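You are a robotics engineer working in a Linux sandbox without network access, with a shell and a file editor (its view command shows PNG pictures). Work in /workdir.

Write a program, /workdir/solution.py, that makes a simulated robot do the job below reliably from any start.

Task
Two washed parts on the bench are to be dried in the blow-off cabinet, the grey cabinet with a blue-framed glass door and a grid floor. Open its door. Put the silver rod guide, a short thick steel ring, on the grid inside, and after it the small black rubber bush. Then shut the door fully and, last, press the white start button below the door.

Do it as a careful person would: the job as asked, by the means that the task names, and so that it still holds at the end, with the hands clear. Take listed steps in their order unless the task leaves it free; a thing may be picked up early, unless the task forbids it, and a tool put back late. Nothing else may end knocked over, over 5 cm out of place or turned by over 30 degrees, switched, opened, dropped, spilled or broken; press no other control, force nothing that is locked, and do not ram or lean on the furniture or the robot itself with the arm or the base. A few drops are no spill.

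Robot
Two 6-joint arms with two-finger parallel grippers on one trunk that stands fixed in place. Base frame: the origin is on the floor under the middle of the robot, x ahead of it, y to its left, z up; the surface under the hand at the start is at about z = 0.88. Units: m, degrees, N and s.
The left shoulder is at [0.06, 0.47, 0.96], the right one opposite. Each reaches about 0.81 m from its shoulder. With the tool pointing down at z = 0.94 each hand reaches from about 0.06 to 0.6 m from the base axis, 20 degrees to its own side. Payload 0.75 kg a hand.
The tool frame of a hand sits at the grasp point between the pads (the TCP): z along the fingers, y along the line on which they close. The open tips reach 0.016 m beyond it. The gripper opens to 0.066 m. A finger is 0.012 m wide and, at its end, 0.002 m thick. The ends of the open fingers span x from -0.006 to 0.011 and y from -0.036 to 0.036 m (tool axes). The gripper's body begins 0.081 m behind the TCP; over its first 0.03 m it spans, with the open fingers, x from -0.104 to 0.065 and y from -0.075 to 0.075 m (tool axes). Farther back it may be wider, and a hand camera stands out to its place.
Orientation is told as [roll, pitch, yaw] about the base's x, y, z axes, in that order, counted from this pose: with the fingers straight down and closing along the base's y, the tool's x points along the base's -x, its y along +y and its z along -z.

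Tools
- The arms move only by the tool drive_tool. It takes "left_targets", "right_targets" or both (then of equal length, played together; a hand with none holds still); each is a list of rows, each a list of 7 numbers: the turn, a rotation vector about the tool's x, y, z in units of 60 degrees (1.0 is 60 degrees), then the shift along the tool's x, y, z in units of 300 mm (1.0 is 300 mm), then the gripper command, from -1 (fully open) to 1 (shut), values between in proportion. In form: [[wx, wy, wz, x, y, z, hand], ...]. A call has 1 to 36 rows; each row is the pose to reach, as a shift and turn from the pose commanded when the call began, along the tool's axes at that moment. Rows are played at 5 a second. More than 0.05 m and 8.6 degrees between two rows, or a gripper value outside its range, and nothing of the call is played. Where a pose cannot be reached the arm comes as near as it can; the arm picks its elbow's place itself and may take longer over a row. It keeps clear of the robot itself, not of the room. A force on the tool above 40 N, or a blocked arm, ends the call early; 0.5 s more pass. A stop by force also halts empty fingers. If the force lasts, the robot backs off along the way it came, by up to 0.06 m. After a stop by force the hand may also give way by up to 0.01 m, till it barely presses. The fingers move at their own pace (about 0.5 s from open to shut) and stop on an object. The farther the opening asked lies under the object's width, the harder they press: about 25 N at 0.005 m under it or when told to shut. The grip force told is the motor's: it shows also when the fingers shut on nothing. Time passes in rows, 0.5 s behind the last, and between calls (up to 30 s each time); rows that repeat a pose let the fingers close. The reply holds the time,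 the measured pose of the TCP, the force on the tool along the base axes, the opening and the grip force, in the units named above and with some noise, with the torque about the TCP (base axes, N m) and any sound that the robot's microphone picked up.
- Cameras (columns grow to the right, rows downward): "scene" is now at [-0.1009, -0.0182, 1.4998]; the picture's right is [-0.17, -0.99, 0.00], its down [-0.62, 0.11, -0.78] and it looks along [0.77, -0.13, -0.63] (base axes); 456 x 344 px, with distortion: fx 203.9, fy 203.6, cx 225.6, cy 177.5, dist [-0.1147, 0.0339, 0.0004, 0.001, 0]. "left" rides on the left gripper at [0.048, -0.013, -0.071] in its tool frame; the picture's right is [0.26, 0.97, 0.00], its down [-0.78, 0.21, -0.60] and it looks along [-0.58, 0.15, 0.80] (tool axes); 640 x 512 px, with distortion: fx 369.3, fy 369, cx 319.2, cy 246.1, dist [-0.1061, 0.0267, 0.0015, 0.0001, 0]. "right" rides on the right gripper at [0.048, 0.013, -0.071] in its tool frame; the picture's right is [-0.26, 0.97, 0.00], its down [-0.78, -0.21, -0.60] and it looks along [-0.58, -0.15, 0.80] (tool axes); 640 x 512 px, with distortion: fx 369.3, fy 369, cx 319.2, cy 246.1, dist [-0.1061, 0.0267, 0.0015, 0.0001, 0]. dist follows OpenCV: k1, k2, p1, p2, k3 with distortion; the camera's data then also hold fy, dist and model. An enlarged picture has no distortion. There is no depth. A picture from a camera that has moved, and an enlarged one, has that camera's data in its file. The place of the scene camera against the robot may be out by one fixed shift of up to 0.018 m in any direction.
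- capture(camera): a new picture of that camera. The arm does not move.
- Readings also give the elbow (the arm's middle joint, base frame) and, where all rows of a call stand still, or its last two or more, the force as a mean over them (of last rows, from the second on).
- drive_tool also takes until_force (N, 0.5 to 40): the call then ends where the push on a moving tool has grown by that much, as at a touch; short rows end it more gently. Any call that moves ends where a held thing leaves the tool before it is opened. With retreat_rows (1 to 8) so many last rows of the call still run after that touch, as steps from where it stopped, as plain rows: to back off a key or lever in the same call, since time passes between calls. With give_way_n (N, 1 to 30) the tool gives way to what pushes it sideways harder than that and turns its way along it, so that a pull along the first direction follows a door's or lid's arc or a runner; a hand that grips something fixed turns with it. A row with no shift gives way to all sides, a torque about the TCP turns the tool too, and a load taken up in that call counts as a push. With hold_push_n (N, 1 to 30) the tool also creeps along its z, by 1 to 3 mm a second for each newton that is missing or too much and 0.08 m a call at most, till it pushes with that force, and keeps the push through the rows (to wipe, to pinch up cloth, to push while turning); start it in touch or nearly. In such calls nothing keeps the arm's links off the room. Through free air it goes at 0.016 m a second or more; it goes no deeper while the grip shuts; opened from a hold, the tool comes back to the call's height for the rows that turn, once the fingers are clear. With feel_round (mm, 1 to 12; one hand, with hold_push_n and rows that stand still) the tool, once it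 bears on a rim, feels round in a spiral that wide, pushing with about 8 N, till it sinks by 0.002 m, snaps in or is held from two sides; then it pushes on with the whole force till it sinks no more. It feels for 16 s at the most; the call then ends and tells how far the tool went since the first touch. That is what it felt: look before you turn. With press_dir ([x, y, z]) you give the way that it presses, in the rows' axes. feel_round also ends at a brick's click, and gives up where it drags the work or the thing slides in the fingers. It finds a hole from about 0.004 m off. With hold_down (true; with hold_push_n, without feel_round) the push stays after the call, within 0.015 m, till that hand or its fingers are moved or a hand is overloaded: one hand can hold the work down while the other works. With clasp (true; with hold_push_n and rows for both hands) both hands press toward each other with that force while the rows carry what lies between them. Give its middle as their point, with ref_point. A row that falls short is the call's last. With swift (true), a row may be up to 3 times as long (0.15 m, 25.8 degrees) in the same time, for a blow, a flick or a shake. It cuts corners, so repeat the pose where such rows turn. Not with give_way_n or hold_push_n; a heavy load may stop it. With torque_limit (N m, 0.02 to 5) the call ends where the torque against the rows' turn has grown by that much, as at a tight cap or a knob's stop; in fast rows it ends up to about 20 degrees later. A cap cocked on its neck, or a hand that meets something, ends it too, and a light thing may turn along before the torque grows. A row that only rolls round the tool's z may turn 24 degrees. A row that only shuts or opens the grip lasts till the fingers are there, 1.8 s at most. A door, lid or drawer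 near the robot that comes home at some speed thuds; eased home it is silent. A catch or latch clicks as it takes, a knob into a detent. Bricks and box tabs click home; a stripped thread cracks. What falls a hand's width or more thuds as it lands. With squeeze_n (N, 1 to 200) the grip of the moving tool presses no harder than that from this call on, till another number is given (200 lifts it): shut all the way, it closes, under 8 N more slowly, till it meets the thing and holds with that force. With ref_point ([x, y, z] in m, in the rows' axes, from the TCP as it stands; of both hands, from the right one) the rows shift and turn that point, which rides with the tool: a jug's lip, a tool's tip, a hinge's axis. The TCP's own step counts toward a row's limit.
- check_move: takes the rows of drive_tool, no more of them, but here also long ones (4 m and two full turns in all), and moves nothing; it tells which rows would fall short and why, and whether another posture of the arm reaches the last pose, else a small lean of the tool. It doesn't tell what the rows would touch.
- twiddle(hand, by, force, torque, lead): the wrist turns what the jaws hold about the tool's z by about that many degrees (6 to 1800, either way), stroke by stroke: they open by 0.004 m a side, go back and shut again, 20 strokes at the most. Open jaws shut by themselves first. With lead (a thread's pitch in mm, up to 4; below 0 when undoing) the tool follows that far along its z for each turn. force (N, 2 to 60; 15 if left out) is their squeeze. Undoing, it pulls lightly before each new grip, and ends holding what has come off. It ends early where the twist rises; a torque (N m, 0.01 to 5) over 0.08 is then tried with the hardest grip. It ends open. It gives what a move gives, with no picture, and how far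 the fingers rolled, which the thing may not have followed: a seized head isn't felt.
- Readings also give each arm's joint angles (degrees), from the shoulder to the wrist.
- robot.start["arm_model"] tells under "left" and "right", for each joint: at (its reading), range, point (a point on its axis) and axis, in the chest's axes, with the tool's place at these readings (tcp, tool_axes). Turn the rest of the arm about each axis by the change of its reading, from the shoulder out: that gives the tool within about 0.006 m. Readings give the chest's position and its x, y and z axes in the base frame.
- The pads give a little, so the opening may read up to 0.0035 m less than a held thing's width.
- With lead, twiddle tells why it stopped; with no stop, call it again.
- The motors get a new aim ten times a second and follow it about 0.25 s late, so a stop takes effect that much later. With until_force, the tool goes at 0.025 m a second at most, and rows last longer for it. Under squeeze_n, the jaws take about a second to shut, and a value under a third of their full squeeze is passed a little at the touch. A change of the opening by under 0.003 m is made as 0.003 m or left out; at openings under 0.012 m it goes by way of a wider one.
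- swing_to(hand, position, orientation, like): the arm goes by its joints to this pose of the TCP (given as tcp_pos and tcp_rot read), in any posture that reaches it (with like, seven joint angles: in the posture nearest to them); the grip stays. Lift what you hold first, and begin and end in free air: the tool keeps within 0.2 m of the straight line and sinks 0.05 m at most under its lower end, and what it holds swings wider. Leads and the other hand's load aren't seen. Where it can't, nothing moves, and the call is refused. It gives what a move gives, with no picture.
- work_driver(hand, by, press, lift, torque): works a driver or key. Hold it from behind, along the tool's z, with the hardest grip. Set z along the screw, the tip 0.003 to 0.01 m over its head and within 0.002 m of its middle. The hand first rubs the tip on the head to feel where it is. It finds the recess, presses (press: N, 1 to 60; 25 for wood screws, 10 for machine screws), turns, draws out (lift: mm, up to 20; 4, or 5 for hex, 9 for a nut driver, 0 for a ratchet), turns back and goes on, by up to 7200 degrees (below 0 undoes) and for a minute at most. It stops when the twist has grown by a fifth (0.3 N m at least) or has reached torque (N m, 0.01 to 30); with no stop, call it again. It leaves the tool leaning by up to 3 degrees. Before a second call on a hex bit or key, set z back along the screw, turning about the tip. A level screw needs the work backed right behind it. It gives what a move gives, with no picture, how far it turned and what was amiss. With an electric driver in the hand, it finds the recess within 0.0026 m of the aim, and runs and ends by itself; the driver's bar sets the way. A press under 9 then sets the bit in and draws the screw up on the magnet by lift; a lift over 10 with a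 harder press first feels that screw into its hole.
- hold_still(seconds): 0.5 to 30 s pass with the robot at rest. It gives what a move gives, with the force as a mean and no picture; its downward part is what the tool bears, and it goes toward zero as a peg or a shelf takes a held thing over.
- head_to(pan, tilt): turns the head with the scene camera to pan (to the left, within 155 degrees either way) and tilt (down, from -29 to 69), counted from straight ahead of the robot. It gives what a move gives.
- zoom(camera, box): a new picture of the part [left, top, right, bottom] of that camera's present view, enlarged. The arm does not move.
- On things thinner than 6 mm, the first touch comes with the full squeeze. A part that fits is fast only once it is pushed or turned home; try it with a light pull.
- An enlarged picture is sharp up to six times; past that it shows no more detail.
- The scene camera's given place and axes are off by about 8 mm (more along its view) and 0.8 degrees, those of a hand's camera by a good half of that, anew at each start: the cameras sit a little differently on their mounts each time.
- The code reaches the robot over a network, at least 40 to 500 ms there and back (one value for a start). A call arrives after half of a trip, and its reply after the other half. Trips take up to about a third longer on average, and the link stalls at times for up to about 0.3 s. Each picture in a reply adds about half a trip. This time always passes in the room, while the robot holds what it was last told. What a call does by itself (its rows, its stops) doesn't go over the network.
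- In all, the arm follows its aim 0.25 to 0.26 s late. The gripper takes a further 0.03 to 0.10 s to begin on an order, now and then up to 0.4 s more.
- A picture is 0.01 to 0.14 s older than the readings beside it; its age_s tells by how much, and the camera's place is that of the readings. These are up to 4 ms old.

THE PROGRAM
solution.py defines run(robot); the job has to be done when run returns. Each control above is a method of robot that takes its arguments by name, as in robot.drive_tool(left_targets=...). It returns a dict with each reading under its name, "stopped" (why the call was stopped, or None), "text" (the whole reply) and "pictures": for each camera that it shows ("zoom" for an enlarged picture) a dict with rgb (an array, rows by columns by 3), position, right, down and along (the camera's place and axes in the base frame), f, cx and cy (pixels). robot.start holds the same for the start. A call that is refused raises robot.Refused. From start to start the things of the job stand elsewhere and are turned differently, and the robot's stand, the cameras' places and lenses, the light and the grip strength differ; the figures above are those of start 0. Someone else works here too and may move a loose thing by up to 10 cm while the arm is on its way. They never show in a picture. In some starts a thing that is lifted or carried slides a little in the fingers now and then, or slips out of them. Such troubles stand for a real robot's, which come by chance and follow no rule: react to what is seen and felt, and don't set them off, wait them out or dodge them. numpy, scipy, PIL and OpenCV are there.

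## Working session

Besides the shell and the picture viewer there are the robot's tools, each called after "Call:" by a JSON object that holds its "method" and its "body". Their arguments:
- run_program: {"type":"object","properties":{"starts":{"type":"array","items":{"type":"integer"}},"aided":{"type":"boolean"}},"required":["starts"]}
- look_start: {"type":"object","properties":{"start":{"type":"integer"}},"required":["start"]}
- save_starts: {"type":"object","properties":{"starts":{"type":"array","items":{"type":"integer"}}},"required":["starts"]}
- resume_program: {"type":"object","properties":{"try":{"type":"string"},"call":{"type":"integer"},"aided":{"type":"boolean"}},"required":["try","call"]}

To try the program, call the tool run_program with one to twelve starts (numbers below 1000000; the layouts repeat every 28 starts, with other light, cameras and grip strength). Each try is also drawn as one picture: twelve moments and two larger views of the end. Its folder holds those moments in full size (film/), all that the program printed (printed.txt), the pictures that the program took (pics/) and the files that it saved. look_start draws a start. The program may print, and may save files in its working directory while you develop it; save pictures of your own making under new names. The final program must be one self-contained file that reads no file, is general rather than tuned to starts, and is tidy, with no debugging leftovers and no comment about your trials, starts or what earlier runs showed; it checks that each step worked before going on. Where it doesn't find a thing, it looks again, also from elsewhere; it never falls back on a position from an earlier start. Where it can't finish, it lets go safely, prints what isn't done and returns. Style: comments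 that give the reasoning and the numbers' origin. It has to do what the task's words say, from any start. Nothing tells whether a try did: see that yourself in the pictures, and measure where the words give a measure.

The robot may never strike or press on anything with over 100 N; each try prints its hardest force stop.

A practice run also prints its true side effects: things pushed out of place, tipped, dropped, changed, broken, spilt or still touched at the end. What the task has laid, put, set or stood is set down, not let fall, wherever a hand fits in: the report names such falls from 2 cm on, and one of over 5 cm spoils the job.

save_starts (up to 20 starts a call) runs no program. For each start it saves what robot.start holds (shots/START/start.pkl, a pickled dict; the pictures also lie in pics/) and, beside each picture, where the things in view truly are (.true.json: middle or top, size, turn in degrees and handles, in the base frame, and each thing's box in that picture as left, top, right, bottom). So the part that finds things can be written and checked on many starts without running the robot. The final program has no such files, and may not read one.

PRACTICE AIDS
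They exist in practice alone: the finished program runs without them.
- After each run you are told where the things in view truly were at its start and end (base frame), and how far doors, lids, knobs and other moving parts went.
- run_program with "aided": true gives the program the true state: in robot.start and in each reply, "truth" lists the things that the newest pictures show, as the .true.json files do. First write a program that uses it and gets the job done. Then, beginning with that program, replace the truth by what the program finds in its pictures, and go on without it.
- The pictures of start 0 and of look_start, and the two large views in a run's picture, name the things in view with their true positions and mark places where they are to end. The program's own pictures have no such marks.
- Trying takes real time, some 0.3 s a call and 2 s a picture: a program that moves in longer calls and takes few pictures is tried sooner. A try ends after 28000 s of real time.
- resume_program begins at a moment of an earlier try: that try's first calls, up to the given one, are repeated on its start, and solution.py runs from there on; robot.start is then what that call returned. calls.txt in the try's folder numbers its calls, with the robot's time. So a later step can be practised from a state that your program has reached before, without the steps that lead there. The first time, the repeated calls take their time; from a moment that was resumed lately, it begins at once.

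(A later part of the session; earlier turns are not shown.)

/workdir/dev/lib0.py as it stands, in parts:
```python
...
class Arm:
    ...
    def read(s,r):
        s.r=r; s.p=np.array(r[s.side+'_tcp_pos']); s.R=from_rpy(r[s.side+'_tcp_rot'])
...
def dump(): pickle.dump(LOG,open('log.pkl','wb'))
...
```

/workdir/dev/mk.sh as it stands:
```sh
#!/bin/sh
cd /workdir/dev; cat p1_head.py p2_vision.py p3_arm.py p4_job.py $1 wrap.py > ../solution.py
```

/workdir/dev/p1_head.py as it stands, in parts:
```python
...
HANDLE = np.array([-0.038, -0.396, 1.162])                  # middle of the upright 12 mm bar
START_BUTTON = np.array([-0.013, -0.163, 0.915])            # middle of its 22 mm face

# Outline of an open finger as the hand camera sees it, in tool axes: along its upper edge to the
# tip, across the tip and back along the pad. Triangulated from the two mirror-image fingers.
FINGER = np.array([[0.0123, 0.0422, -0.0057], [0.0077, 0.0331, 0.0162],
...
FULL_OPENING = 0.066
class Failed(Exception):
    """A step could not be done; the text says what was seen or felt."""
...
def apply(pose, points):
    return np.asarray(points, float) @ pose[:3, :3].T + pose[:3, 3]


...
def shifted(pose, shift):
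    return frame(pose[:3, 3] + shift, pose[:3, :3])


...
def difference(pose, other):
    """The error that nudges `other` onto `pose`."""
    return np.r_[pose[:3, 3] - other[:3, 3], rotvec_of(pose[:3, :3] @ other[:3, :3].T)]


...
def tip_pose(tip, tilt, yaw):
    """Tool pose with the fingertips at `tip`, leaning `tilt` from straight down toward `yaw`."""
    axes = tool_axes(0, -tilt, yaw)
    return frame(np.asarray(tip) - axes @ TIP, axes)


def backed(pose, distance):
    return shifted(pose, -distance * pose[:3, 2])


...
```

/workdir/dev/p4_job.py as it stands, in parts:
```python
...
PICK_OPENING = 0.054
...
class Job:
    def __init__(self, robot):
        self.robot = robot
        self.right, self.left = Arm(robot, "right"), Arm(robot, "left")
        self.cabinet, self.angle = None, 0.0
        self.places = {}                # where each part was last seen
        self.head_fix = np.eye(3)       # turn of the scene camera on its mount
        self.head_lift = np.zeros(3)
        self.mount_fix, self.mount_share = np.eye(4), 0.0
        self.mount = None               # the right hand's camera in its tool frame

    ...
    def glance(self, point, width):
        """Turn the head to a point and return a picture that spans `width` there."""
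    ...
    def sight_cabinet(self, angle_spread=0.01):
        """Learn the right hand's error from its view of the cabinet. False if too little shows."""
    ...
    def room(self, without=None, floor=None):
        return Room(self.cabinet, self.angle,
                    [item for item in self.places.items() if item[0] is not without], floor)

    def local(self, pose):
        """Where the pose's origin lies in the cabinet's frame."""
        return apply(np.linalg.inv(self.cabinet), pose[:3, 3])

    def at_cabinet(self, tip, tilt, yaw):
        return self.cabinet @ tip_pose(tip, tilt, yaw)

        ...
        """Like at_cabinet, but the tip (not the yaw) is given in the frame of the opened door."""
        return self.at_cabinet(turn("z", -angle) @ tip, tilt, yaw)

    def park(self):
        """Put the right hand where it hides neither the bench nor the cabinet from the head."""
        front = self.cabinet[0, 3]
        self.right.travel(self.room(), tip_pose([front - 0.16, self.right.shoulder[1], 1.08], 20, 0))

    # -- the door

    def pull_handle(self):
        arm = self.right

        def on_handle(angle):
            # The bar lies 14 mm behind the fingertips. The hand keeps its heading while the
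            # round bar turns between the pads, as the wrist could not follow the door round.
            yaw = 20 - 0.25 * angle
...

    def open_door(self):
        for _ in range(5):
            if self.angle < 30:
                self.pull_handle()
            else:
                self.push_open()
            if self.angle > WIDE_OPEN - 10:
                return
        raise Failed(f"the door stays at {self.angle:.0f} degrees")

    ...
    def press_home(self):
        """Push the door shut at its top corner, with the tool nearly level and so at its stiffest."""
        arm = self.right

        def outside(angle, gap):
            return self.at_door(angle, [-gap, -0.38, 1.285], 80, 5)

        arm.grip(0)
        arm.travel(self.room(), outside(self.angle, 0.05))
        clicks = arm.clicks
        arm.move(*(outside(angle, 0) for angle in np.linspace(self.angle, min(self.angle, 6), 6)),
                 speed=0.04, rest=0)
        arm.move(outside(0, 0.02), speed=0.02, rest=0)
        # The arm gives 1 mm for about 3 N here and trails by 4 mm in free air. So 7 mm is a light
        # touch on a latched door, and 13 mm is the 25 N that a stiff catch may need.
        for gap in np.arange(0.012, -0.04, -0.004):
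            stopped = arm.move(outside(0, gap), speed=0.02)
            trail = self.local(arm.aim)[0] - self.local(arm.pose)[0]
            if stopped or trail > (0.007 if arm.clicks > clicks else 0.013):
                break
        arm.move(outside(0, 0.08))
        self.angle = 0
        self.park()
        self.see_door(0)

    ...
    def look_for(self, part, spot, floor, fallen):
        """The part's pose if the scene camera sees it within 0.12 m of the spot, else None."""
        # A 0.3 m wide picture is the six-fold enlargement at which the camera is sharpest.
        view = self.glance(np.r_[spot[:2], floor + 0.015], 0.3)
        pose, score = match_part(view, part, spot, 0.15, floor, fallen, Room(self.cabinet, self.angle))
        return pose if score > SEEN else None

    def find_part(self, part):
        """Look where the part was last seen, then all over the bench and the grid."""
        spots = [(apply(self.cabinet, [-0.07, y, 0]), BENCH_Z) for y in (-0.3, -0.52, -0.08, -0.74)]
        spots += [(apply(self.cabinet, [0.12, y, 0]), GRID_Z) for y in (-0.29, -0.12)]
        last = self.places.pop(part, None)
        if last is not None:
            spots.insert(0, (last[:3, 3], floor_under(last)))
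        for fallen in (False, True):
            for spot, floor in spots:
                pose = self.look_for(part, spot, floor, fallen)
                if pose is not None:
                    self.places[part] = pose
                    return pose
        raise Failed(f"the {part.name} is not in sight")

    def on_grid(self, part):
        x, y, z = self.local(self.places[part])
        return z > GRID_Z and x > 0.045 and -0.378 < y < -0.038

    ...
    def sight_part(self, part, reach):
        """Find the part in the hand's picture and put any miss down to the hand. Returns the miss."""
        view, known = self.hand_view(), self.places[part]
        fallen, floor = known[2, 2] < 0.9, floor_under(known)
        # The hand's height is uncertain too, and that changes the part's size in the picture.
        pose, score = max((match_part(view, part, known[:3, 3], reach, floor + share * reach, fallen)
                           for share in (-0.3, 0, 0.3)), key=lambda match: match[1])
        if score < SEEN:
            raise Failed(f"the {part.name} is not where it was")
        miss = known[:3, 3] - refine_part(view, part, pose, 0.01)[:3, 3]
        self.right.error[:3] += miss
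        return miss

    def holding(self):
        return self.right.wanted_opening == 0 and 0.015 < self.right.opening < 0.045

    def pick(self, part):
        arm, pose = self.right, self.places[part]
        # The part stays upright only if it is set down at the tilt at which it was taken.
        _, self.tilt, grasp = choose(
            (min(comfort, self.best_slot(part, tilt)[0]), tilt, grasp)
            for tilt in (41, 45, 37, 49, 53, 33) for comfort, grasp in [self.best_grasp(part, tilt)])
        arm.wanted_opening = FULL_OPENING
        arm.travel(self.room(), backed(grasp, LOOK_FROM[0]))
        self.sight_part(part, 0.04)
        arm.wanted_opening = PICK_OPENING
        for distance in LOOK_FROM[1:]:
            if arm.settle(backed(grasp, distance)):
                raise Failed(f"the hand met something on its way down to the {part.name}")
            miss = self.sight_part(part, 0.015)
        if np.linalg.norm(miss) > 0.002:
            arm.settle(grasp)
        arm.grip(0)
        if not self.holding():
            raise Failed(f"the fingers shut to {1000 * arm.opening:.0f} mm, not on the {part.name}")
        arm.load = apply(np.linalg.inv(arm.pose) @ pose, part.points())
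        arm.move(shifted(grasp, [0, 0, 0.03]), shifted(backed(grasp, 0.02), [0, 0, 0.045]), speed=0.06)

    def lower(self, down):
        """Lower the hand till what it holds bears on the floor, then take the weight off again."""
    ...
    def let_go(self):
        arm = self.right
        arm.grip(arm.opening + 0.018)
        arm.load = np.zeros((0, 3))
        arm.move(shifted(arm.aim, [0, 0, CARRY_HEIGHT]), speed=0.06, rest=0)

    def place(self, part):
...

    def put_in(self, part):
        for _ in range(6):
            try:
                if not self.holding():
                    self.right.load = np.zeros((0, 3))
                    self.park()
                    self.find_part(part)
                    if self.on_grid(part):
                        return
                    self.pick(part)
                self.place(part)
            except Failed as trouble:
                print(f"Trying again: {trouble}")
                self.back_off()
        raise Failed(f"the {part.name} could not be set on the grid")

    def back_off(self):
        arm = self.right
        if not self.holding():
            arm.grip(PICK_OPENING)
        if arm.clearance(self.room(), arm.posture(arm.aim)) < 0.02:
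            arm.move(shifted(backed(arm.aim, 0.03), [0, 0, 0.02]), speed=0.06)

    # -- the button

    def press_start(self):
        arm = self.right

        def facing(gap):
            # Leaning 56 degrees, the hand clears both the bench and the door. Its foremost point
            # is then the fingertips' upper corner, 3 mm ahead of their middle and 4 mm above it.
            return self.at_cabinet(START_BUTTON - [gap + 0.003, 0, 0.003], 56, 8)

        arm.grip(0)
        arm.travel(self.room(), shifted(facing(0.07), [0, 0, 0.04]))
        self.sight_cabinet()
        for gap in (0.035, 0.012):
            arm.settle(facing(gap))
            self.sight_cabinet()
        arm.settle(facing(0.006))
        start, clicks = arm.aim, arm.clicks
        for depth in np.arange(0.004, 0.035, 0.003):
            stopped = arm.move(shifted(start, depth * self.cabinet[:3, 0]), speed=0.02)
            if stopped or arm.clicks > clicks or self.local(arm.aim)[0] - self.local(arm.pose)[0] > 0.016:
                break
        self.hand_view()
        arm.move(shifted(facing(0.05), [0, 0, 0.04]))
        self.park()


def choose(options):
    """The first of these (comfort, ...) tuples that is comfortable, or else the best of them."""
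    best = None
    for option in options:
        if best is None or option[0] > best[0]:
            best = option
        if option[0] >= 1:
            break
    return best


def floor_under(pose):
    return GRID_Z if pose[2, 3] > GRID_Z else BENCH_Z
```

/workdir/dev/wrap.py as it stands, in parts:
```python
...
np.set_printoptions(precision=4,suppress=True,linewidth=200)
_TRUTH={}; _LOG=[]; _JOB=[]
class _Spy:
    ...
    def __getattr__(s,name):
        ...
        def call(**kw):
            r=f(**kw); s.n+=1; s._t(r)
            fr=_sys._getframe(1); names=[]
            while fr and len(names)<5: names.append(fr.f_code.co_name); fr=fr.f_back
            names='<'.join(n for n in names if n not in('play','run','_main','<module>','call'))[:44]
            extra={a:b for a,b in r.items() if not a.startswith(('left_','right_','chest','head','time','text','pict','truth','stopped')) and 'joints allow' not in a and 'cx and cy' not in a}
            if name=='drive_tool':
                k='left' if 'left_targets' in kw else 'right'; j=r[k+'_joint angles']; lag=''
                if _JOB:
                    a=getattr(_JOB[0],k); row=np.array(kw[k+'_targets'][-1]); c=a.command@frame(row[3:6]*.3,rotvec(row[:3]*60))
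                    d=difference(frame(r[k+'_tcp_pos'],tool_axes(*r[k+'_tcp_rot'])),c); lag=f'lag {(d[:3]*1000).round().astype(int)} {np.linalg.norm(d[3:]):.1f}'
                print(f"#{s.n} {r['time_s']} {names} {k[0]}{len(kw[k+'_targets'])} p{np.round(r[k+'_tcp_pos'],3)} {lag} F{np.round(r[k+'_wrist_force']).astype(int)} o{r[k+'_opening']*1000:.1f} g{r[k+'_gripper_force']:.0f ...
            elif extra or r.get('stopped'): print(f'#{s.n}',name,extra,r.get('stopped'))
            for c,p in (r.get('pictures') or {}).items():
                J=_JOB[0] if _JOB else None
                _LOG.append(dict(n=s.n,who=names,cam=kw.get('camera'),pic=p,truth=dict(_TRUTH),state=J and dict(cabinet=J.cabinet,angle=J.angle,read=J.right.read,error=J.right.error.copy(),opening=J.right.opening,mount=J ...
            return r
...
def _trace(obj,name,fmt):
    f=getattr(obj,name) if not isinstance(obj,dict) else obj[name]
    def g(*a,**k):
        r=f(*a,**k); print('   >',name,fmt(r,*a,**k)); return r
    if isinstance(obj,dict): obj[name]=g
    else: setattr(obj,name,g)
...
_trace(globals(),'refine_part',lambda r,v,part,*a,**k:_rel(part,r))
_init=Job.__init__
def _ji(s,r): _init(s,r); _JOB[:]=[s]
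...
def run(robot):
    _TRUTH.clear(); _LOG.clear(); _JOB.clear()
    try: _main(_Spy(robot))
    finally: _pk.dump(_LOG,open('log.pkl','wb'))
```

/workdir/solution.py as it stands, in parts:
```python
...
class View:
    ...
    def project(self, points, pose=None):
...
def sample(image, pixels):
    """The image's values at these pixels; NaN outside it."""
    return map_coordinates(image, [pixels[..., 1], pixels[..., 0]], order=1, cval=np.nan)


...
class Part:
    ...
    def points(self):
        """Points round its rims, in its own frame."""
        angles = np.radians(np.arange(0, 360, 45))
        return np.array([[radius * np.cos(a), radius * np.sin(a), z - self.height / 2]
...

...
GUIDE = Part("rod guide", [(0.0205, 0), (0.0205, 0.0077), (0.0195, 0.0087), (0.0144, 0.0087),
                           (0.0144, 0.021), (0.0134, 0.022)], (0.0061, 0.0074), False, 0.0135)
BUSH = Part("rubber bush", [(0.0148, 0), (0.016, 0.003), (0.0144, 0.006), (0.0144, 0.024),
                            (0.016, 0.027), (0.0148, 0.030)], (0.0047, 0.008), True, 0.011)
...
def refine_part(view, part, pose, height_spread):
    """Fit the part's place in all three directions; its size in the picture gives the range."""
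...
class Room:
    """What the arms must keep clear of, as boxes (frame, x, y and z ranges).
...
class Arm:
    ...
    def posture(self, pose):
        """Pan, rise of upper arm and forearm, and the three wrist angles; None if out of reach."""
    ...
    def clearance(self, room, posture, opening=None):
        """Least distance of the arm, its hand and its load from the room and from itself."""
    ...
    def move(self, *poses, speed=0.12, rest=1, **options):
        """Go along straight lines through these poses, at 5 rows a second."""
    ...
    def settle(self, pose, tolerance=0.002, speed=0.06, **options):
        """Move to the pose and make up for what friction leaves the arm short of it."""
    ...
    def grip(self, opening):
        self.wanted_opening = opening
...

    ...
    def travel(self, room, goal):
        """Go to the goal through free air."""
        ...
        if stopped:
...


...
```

View /tmp/m.png

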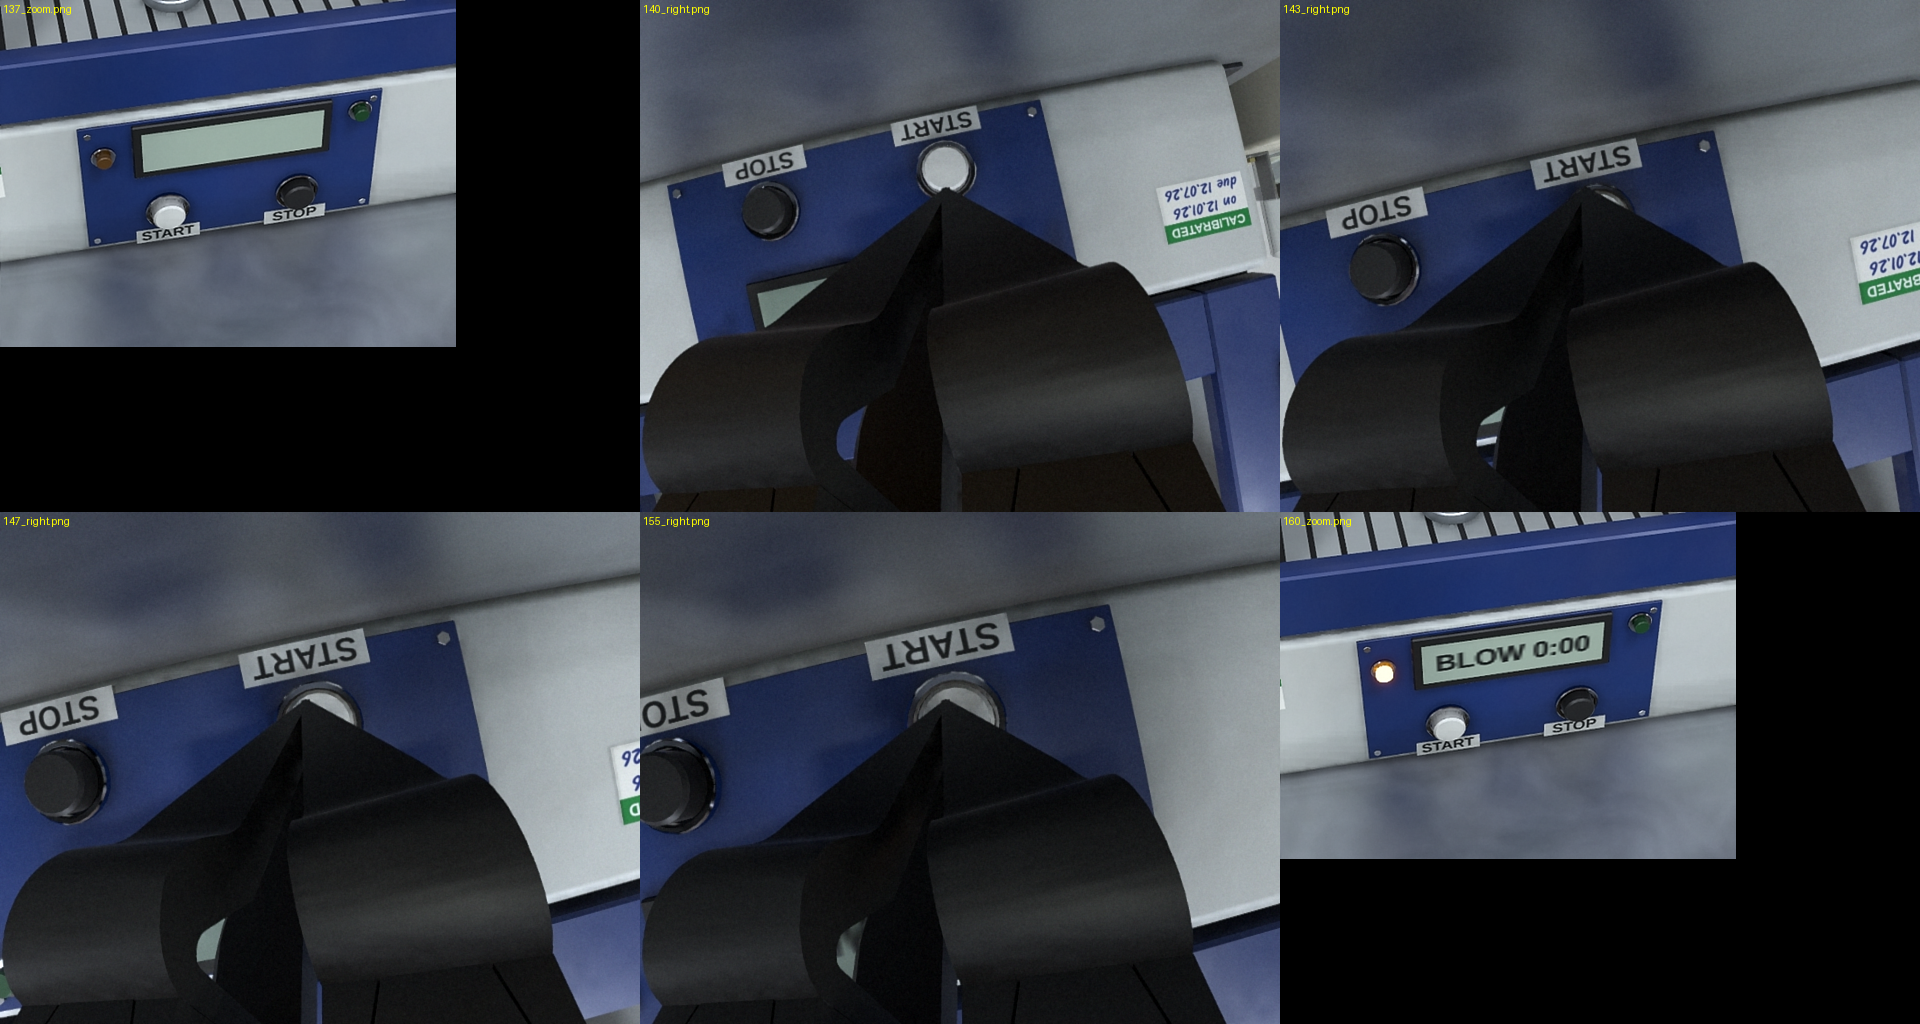

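```bash
cd /workdir/dev; python3 - <<'E'
s=open('p4_job.py').read()
old=s[s.index("    def park(self):"):s.index("    # -- the door")]
s=s.replace(old,'''    def park(self, height=1.08):
        """Put the right hand where it hides neither the bench nor the cabinet from the head."""
        goal = tip_pose([self.cabinet[0, 3] - 0.16, self.right.shoulder[1], height], 20, 0)
        if np.linalg.norm(difference(goal, self.right.aim)[:3]) > 0.005:
            self.right.travel(self.room(), goal)

''')
old=s[s.index("        for fallen in (False, True):\n            for spot, floor in spots:"):s.index("        raise Failed(f\"the {part.name} is not in sight\")")]
s=s.replace(old,'''        # The second round has the arm elsewhere, in case it stood in the way.
        for height, fallen in itertools.product((1.08, 1.2), (False, True)):
            self.park(height)
            for spot, floor in spots:
                pose = self.look_for(part, spot, floor, fallen)
                if pose is not None:
                    self.places[part] = pose
                    return
''')
s=s.replace('''        miss = known[:3, 3] - refine_part(view, part, pose, 0.01)[:3, 3]
''','''        miss = known[:3, 3] - refine_part(view, part, pose, 0.01)[:3, 3]
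        # The hand is seldom 20 mm out. Before believing more, let the head look once again.
        if np.linalg.norm(miss) > 0.02 and part not in self.doubted:
            self.doubted.add(part)
            raise Failed(f"the {part.name} seems to be {1000 * np.linalg.norm(miss):.0f} mm aside")
''')
s=s.replace('''        self.head_fix = np.eye(3) ''','''        self.doubted = set()            # parts whose place the head has been asked to confirm
        self.tilt, self.taken_at = None, None   # the tool's tilt and pose at the last grasp
        self.head_fix = np.eye(3) ''')
s=s.replace('''        arm.load = apply(np.linalg.inv(arm.pose) @ pose, part.points())
''','''        arm.load, self.taken_at = apply(np.linalg.inv(arm.pose) @ pose, part.points()), grasp
''')
old=s[s.index("    def put_in(self, part):"):s.index("    # -- the button")]
s=s.replace(old,'''    def put_in(self, part):
        """Go on until the part is seen on the grid, wherever it gets to in between."""
        for _ in range(10):
            if not self.holding():
                self.right.load = np.zeros((0, 3))
                self.find_part(part)
                if self.on_grid(part):
                    return
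            try:
                if not self.holding():
                    self.pick(part)
                self.place(part)
            except Failed as trouble:
                print(f"Trying again: {trouble}")
                self.back_off()
        raise Failed(f"the {part.name} could not be set on the grid")

    def load_cabinet(self):
        self.find_part(BUSH)    # the hand has to keep clear of it while it takes the guide
        # Setting the bush down could disturb the guide, so that is looked at once more.
        for part in (GUIDE, BUSH, GUIDE):
            self.put_in(part)

    def back_off(self):
        """Come away from whatever the right hand is at, letting go of all but a part."""
        arm = self.right
        if not self.holding():
            arm.grip(PICK_OPENING)
        if arm.clearance(self.room(), arm.posture(arm.aim)) < 0.02:
            arm.move(shifted(backed(arm.aim, 0.03), [0, 0, 0.02]), speed=0.06)

''')
old=s[s.index("    def press_start(self):"):s.index("def choose(options):")]
s=s.replace(old,'''    def press_start(self):
        arm = self.right

        def facing(gap):
            # Leaning 56 degrees, the hand clears both the bench and the door. Its foremost point
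            # is then the fingertips' upper corner, 3 mm ahead of their middle and 4 mm above it.
            return self.at_cabinet(START_BUTTON - [gap + 0.003, 0, 0.003], 56, 8)

        # Open fingers leave the panel in view; they shut only for the last 35 mm.
        arm.wanted_opening = FULL_OPENING
        arm.travel(self.room(), shifted(facing(0.075), [0, 0, 0.04]))
        sighted = self.sight_cabinet()
        arm.settle(shifted(facing(0.04), [0, 0, 0.005]))
        if self.sight_cabinet() or sighted:
            arm.grip(0)
            arm.settle(facing(0.008))
            start, clicks = arm.aim, arm.clicks
            # The button travels 4 mm. Trailing by 16 mm, the arm presses with the 25 N that
            # the stiffest button needs.
            for depth in np.arange(0.004, 0.04, 0.003):
                stopped = arm.move(shifted(start, depth * self.cabinet[:3, 0]), speed=0.02)
                if stopped or arm.clicks > clicks or self.trail() > 0.016:
                    break
        arm.move(shifted(facing(0.03), [0, 0, 0.02]), shifted(facing(0.05), [0, 0, 0.05]))
        self.park()

    def lamps(self):
        """How bright the amber and the green lamp are against the blank display."""
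        view = self.glance(apply(self.cabinet, [0, -0.208, 0.95]), 0.3)
        brightness = view.rgb.mean(-1)
        patch = np.mgrid[0:1, -0.005:0.0051:0.001, -0.005:0.0051:0.001].reshape(3, -1).T
        *lamps, display = (np.nanpercentile(
            sample(brightness, view.project(apply(self.cabinet, spot + patch))), 70)
            for spot in (*LAMPS, DISPLAY))
        return np.array(lamps) / display

    def start_cycle(self):
        dark = self.lamps()
        for _ in range(4):
            self.press_start()
            if (self.lamps() - dark).max() > 0.3:
                return
        raise Failed("no lamp lights up after pressing START")

    def give_up(self):
        """Stand a part that is still held back where it came from, and take the hand away."""
        self.back_off()
        if self.holding():
            self.right.travel(Room(self.cabinet, self.angle), shifted(self.taken_at, [0, 0, 0.04]))
            self.lower(self.taken_at)
            self.let_go()
        self.park()


''')
s=s.replace('''            trail = self.local(arm.aim)[0] - self.local(arm.pose)[0]
            if stopped or trail > (0.007 if arm.clicks > clicks else 0.013):''','''            if stopped or self.trail() > (0.0055 if arm.clicks > clicks else 0.013):''')
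s=s.replace('''    def at_cabinet(self''','''    def trail(self):
        """How far the right hand is held back from its aim on its way toward the cabinet."""
        return self.local(self.right.aim)[0] - self.local(self.right.pose)[0]

    def at_cabinet(self''')
s=s.replace('''    def open_door(self):
''','''    def open_door(self):
        # The hand starts out close to the drill's guard, so it first draws straight back.
        self.right.move(shifted(self.right.aim, -0.06 * self.cabinet[:3, 0]))
''')
open('p4_job.py','w').write(s)
s=open('p1_head.py').read()
s=s.replace('''# middle of its 22 mm face
''','''# middle of its 22 mm face
LAMPS = np.array([[-0.008, -0.123, 0.966], [-0.008, -0.294, 0.976]])    # amber and green
DISPLAY = np.array([-0.005, -0.208, 0.964])
''')
open('p1_head.py','w').write(s)
s=open('wrap.py').read()
s=s.replace("_TRUTH={}; _LOG=[]; _JOB=[]","""_TRUTH={}; _LOG=[]; _JOB=[]; _TR=[]; _print=print
def _tp(*a): _TR.append(' '.join(map(str,a)))
def print(*a): _tp('!!',*a); _print(*a)""")
s=s.replace('print(f"#{s.n}','_tp(f"#{s.n}').replace("print(f'#{s.n}'","_tp(f'#{s.n}'").replace("print('   >'","_tp('   >'")
s=s.replace("'joints allow' not in a","a not in('taken','stops so far') and 'joints allow' not in a")
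s=s.replace("'call'))[:44]","'call','open_door','put_in','shut_door','load_cabinet','start_cycle','_run_code'))[:44]")
s=s.replace("_init=Job.__init__","_trace(Job,'lamps',lambda r,*a:r)\n_init=Job.__init__")
s=s.replace("finally: _pk.dump(_LOG,open('log.pkl','wb'))","finally: _pk.dump(_LOG,open('log.pkl','wb')); open('trace.txt','w').write('\\n'.join(_TR)+'\\n')")
s=s.replace("_JOB.clear()","_JOB.clear(); _TR.clear()")
open('wrap.py','w').write(s)
E
cat > p5_run.py <<'E'
def run(robot):
    job = Job(robot)
    steps = [("find the cabinet", job.find_cabinet), ("open the door", job.open_door),
             ("put the guide and the bush on the grid", job.load_cabinet),
             ("shut the door", job.shut_door), ("press START", job.start_cycle)]
    for number, (_, step) in enumerate(steps):
        try:
            step()
        except (Failed, robot.Refused) as trouble:
            print(f"Stopped: {trouble}. Not done: {'; '.join(name for name, _ in steps[number:])}.")
            break
    else:
        print("Done: both parts are on the grid, the door is shut and the cabinet is running.")
        return
    if job.cabinet is not None:
        try:
            job.give_up()
        except (Failed, robot.Refused) as trouble:
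            print(f"The hand stays where it is: {trouble}.")
E
./mk.sh p5_run.py; python3 -c "import ast;ast.parse(open('/workdir/solution.py').read())"
```

```text
(no output)
```

Call:
{"method": "run_program", "body": {"starts": [1,3,6,7], "aided": true}}

```text
start 1: the program ran to its end; ended at 267 s after 151 calls; force stops 2, the hardest at 40 N; side effects: none; picture: runs/007_start1/film.png
truly, at the start (base frame, m): blow-off cabinet door middle [0.483, -0.052, 1.162], turned to 0.0 degrees (shut 0.0, open 110.0); wet rod guide middle [0.437, -0.415, 0.891], turned 132.0 degrees; blow-off cabinet grid top [0.635, -0.05, 1.012], turned -90.0 degrees; test bush middle [0.484, -0.305, 0.895], turned 36.0 degrees; venting drill guard door middle [0.484, -0.648, 1.264], turned to 0.0 degrees (shut 0.0, open 110.0); salt test coupon middle [0.445, 0.44, 0.921], turned -90.0 degrees; venting drill start button middle [0.468, -0.605, 0.915], slid to -0.0 (shut 0.0, open 0.004); salt spray chamber start button middle [0.37, 0.485, 0.83], slid to -0.0 (shut 0.0, open 0.004); salt spray chamber stop button middle [0.37, 0.395, 0.83], slid to -0.0 (shut 0.0, open 0.004); venting drill drill middle [0.645, -0.672, 1.08], turned to -0.0 degrees (shut 0.0, open 360.0)
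truly, at the end (base frame, m): blow-off cabinet door middle [0.483, -0.052, 1.162], turned to -0.0 degrees (shut 0.0, open 110.0); wet rod guide middle [0.572, -0.062, 1.023], turned -179.0 degrees; blow-off cabinet grid top [0.635, -0.05, 1.012], turned -90.0 degrees; test bush middle [0.573, -0.121, 1.027], turned 33.0 degrees; blow-off cabinet start button middle [0.468, -0.005, 0.915], slid to -0.0 (shut 0.0, open 0.004); venting drill start button middle [0.468, -0.605, 0.915], slid to -0.0 (shut 0.0, open 0.004); salt test coupon middle [0.445, 0.44, 0.921], turned -90.0 degrees; venting drill guard door middle [0.484, -0.648, 1.264], turned to 0.0 degrees (shut 0.0, open 110.0); venting drill stop button middle [0.468, -0.695, 0.915], slid to -0.0 (shut 0.0, open 0.004); salt spray chamber start button middle [0.37, 0.485, 0.83], slid to -0.0 (shut 0.0, open 0.004); salt spray chamber stop button middle [0.37, 0.395, 0.83], slid to -0.0 (shut 0.0, open 0.004); venting drill drill middle [0.645, -0.672, 1.08], turned to -0.0 degrees (shut 0.0, open 360.0); air bench nuts drawer middle [0.526, -0.495, 0.747], slid to 0.0 (shut 0.0, open 0.352); venting drill drill slide middle [0.645, -0.754, 1.077], slid to 0.0 (shut 0.0, open 0.036)
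truly, parts that move: blow-off cabinet door turns from 0 (shut) to 110 (open) degrees: 0 at the start, 0 to 93.4 on the way, -0 at the end; venting drill guard door turns from 0 (shut) to 110 (open) degrees: 0 at the start, 0 to 0 on the way, 0 at the end; venting drill start button slides from 0 (shut) to 4 (open) mm: -0 at the start, -0 to -0 on the way, -0 at the end; salt spray chamber start button slides from 0 (shut) to 4 (open) mm: -0 at the start, -0 to -0 on the way, -0 at the end; salt spray chamber stop button slides from 0 (shut) to 4 (open) mm: -0 at the start, -0 to -0 on the way, -0 at the end; venting drill drill turns from 0 (shut) to 360 (open) degrees: -0 at the start, -0 to -0 on the way, -0 at the end; blow-off cabinet start button slides from 0 (shut) to 4 (open) mm: -0 at the start, -0 to 4 on the way, -0 at the end; blow-off cabinet stop button slides from 0 (shut) to 4 (open) mm: -0 at the start, -0 to -0 on the way, -0 at the end
Trying again: the rod guide is not where it was
Done: both parts are on the grid, the door is shut and the cabinet is running.

start 3: the program ran to its end; ended at 258 s after 122 calls; force stops 0; side effects: none; picture: runs/007_start3/film.png
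truly, at the start (base frame, m): blow-off cabinet door middle [0.433, -0.002, 1.162], turned to 0.0 degrees (shut 0.0, open 110.0); wet rod guide middle [0.362, -0.399, 0.891], turned 89.0 degrees; blow-off cabinet grid top [0.585, 0.0, 1.012], turned -90.0 degrees; test bush middle [0.318, -0.263, 0.895], turned -119.0 degrees; blow-off cabinet start button middle [0.418, 0.045, 0.915], slid to -0.0 (shut 0.0, open 0.004); venting drill guard door middle [0.434, -0.598, 1.264], turned to 0.0 degrees (shut 0.0, open 110.0); salt test coupon middle [0.395, 0.49, 0.921], turned -90.0 degrees; venting drill start button middle [0.418, -0.555, 0.915], slid to -0.0 (shut 0.0, open 0.004); venting drill stop button middle [0.418, -0.645, 0.915], slid to -0.0 (shut 0.0, open 0.004); salt spray chamber stop button middle [0.32, 0.445, 0.83], slid to -0.0 (shut 0.0, open 0.004); salt spray chamber start button middle [0.32, 0.535, 0.83], slid to -0.0 (shut 0.0, open 0.004); venting drill drill middle [0.595, -0.622, 1.08], turned to -0.0 degrees (shut 0.0, open 360.0); venting drill drill slide middle [0.595, -0.704, 1.077], slid to 0.0 (shut 0.0, open 0.036); air bench nuts drawer middle [0.476, -0.445, 0.747], slid to 0.0 (shut 0.0, open 0.352); salt spray chamber test time dial middle [0.311, 0.49, 0.71], turned to 0.0 degrees (shut 0.0, open 120.0)
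truly, at the end (base frame, m): blow-off cabinet door middle [0.433, -0.002, 1.162], turned to -0.0 degrees (shut 0.0, open 110.0); wet rod guide middle [0.525, 0.004, 1.023], turned 175.0 degrees; blow-off cabinet grid top [0.585, 0.0, 1.012], turned -90.0 degrees; test bush middle [0.519, -0.08, 1.027], turned -93.0 degrees; blow-off cabinet start button middle [0.418, 0.045, 0.915], slid to -0.0 (shut 0.0, open 0.004); salt test coupon middle [0.395, 0.49, 0.921], turned -90.0 degrees; venting drill start button middle [0.418, -0.555, 0.915], slid to -0.0 (shut 0.0, open 0.004); venting drill guard door middle [0.434, -0.598, 1.264], turned to 0.0 degrees (shut 0.0, open 110.0); venting drill stop button middle [0.418, -0.645, 0.915], slid to -0.0 (shut 0.0, open 0.004); salt spray chamber stop button middle [0.32, 0.445, 0.83], slid to -0.0 (shut 0.0, open 0.004); salt spray chamber start button middle [0.32, 0.535, 0.83], slid to -0.0 (shut 0.0, open 0.004); venting drill drill middle [0.595, -0.622, 1.08], turned to -0.0 degrees (shut 0.0, open 360.0); air bench nuts drawer middle [0.476, -0.445, 0.747], slid to 0.0 (shut 0.0, open 0.352); venting drill drill slide middle [0.595, -0.704, 1.077], slid to 0.0 (shut 0.0, open 0.036); salt spray chamber test time dial middle [0.311, 0.49, 0.71], turned to 0.0 degrees (shut 0.0, open 120.0)
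truly, parts that move: blow-off cabinet door turns from 0 (shut) to 110 (open) degrees: 0 at the start, 0 to 93.8 on the way, -0 at the end; blow-off cabinet start button slides from 0 (shut) to 4 (open) mm: -0 at the start, -0 to 4 on the way, -0 at the end; venting drill guard door turns from 0 (shut) to 110 (open) degrees: 0 at the start, 0 to 0 on the way, 0 at the end; venting drill start button slides from 0 (shut) to 4 (open) mm: -0 at the start, -0 to -0 on the way, -0 at the end; venting drill stop button slides from 0 (shut) to 4 (open) mm: -0 at the start, -0 to -0 on the way, -0 at the end; salt spray chamber stop button slides from 0 (shut) to 4 (open) mm: -0 at the start, -0 to -0 on the way, -0 at the end; salt spray chamber start button slides from 0 (shut) to 4 (open) mm: -0 at the start, -0 to -0 on the way, -0 at the end; venting drill drill turns from 0 (shut) to 360 (open) degrees: -0 at the start, -0 to -0 on the way, -0 at the end
Done: both parts are on the grid, the door is shut and the cabinet is running.

start 6: the program ran to its end; ended at 262 s after 143 calls; force stops 0; side effects: none; picture: runs/007_start6/film.png
truly, at the start (base frame, m): blow-off cabinet door middle [0.433, -0.102, 1.162], turned to 0.0 degrees (shut 0.0, open 110.0); wet rod guide middle [0.323, -0.377, 0.891], turned -138.0 degrees; test bush middle [0.293, -0.309, 0.895], turned -166.0 degrees; blow-off cabinet start button middle [0.418, -0.055, 0.915], slid to -0.0 (shut 0.0, open 0.004); salt test coupon middle [0.395, 0.39, 0.921], turned -90.0 degrees; salt spray chamber start button middle [0.32, 0.435, 0.83], slid to -0.0 (shut 0.0, open 0.004); venting drill guard door middle [0.434, -0.698, 1.264], turned to 0.0 degrees (shut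 0.0, open 110.0); salt spray chamber stop button middle [0.32, 0.345, 0.83], slid to -0.0 (shut 0.0, open 0.004); venting drill start button middle [0.418, -0.655, 0.915], slid to -0.0 (shut 0.0, open 0.004); blow-off cabinet stop button middle [0.418, -0.145, 0.915], slid to -0.0 (shut 0.0, open 0.004); venting drill stop button middle [0.418, -0.745, 0.915], slid to -0.0 (shut 0.0, open 0.004)
truly, at the end (base frame, m): blow-off cabinet door middle [0.433, -0.102, 1.162], turned to -0.0 degrees (shut 0.0, open 110.0); wet rod guide middle [0.532, -0.082, 1.023], turned -50.0 degrees; blow-off cabinet grid top [0.585, -0.1, 1.012], turned -90.0 degrees; test bush middle [0.527, -0.162, 1.027], turned -145.0 degrees; blow-off cabinet start button middle [0.418, -0.055, 0.915], slid to -0.0 (shut 0.0, open 0.004); salt test coupon middle [0.395, 0.39, 0.921], turned -90.0 degrees; venting drill start button middle [0.418, -0.655, 0.915], slid to -0.0 (shut 0.0, open 0.004); venting drill guard door middle [0.434, -0.698, 1.264], turned to 0.0 degrees (shut 0.0, open 110.0); salt spray chamber start button middle [0.32, 0.435, 0.83], slid to -0.0 (shut 0.0, open 0.004); salt spray chamber stop button middle [0.32, 0.345, 0.83], slid to -0.0 (shut 0.0, open 0.004); venting drill stop button middle [0.418, -0.745, 0.915], slid to -0.0 (shut 0.0, open 0.004); venting drill drill middle [0.595, -0.722, 1.08], turned to -0.0 degrees (shut 0.0, open 360.0); blow-off cabinet stop button middle [0.418, -0.145, 0.915], slid to -0.0 (shut 0.0, open 0.004); air bench nuts drawer middle [0.476, -0.545, 0.747], slid to 0.0 (shut 0.0, open 0.352)
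truly, parts that move: blow-off cabinet door turns from 0 (shut) to 110 (open) degrees: 0 at the start, 0 to 94.8 on the way, -0 at the end; blow-off cabinet start button slides from 0 (shut) to 4 (open) mm: -0 at the start, -0 to 3.4 on the way, -0 at the end; salt spray chamber start button slides from 0 (shut) to 4 (open) mm: -0 at the start, -0 to -0 on the way, -0 at the end; venting drill guard door turns from 0 (shut) to 110 (open) degrees: 0 at the start, 0 to 0 on the way, 0 at the end; salt spray chamber stop button slides from 0 (shut) to 4 (open) mm: -0 at the start, -0 to -0 on the way, -0 at the end; venting drill start button slides from 0 (shut) to 4 (open) mm: -0 at the start, -0 to -0 on the way, -0 at the end; blow-off cabinet stop button slides from 0 (shut) to 4 (open) mm: -0 at the start, -0 to -0 on the way, -0 at the end; venting drill stop button slides from 0 (shut) to 4 (open) mm: -0 at the start, -0 to -0 on the way, -0 at the end
Trying again: the rod guide seems to be 46 mm aside
Trying again: the rod guide is not where it was
Done: both parts are on the grid, the door is shut and the cabinet is running.

start 7: the program ran to its end; ended at 227 s after 127 calls; force stops 0; side effects: none; picture: runs/007_start7/film.png
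truly, at the start (base frame, m): blow-off cabinet door middle [0.483, -0.102, 1.162], turned to 0.0 degrees (shut 0.0, open 110.0); wet rod guide middle [0.45, -0.305, 0.891], turned 18.0 degrees; blow-off cabinet grid top [0.635, -0.1, 1.012], turned -90.0 degrees; test bush middle [0.337, -0.309, 0.895], turned -103.0 degrees; blow-off cabinet start button middle [0.468, -0.055, 0.915], slid to -0.0 (shut 0.0, open 0.004); salt test coupon middle [0.445, 0.39, 0.921], turned -90.0 degrees; venting drill guard door middle [0.484, -0.698, 1.264], turned to 0.0 degrees (shut 0.0, open 110.0); salt spray chamber start button middle [0.37, 0.435, 0.83], slid to -0.0 (shut 0.0, open 0.004); venting drill start button middle [0.468, -0.655, 0.915], slid to -0.0 (shut 0.0, open 0.004); salt spray chamber stop button middle [0.37, 0.345, 0.83], slid to -0.0 (shut 0.0, open 0.004); venting drill stop button middle [0.468, -0.745, 0.915], slid to -0.0 (shut 0.0, open 0.004); venting drill drill middle [0.645, -0.722, 1.08], turned to -0.0 degrees (shut 0.0, open 360.0); blow-off cabinet stop button middle [0.468, -0.145, 0.915], slid to -0.0 (shut 0.0, open 0.004)
truly, at the end (base frame, m): blow-off cabinet door middle [0.483, -0.102, 1.162], turned to -0.0 degrees (shut 0.0, open 110.0); wet rod guide middle [0.559, -0.094, 1.023], turned 74.0 degrees; test bush middle [0.568, -0.176, 1.027], turned -104.0 degrees; blow-off cabinet start button middle [0.468, -0.055, 0.915], slid to -0.0 (shut 0.0, open 0.004); salt test coupon middle [0.445, 0.39, 0.921], turned -90.0 degrees; venting drill start button middle [0.468, -0.655, 0.915], slid to -0.0 (shut 0.0, open 0.004); venting drill guard door middle [0.484, -0.698, 1.264], turned to 0.0 degrees (shut 0.0, open 110.0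); salt spray chamber start button middle [0.37, 0.435, 0.83], slid to -0.0 (shut 0.0, open 0.004); venting drill stop button middle [0.468, -0.745, 0.915], slid to -0.0 (shut 0.0, open 0.004); salt spray chamber stop button middle [0.37, 0.345, 0.83], slid to -0.0 (shut 0.0, open 0.004); air bench nuts drawer middle [0.526, -0.545, 0.747], slid to 0.0 (shut 0.0, open 0.352); blow-off cabinet stop button middle [0.468, -0.145, 0.915], slid to -0.0 (shut 0.0, open 0.004)
truly, parts that move: blow-off cabinet door turns from 0 (shut) to 110 (open) degrees: 0 at the start, 0 to 94.4 on the way, -0 at the end; blow-off cabinet start button slides from 0 (shut) to 4 (open) mm: -0 at the start, -0 to 4 on the way, -0 at the end; venting drill guard door turns from 0 (shut) to 110 (open) degrees: 0 at the start, 0 to 0 on the way, 0 at the end; salt spray chamber start button slides from 0 (shut) to 4 (open) mm: -0 at the start, -0 to -0 on the way, -0 at the end; venting drill start button slides from 0 (shut) to 4 (open) mm: -0 at the start, -0 to -0 on the way, -0 at the end; salt spray chamber stop button slides from 0 (shut) to 4 (open) mm: -0 at the start, -0 to -0 on the way, -0 at the end; venting drill stop button slides from 0 (shut) to 4 (open) mm: -0 at the start, -0 to -0 on the way, -0 at the end; venting drill drill turns from 0 (shut) to 360 (open) degrees: -0 at the start, -0 to -0 on the way, -0 at the end
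Done: both parts are on the grid, the door is shut and the cabinet is running.
```

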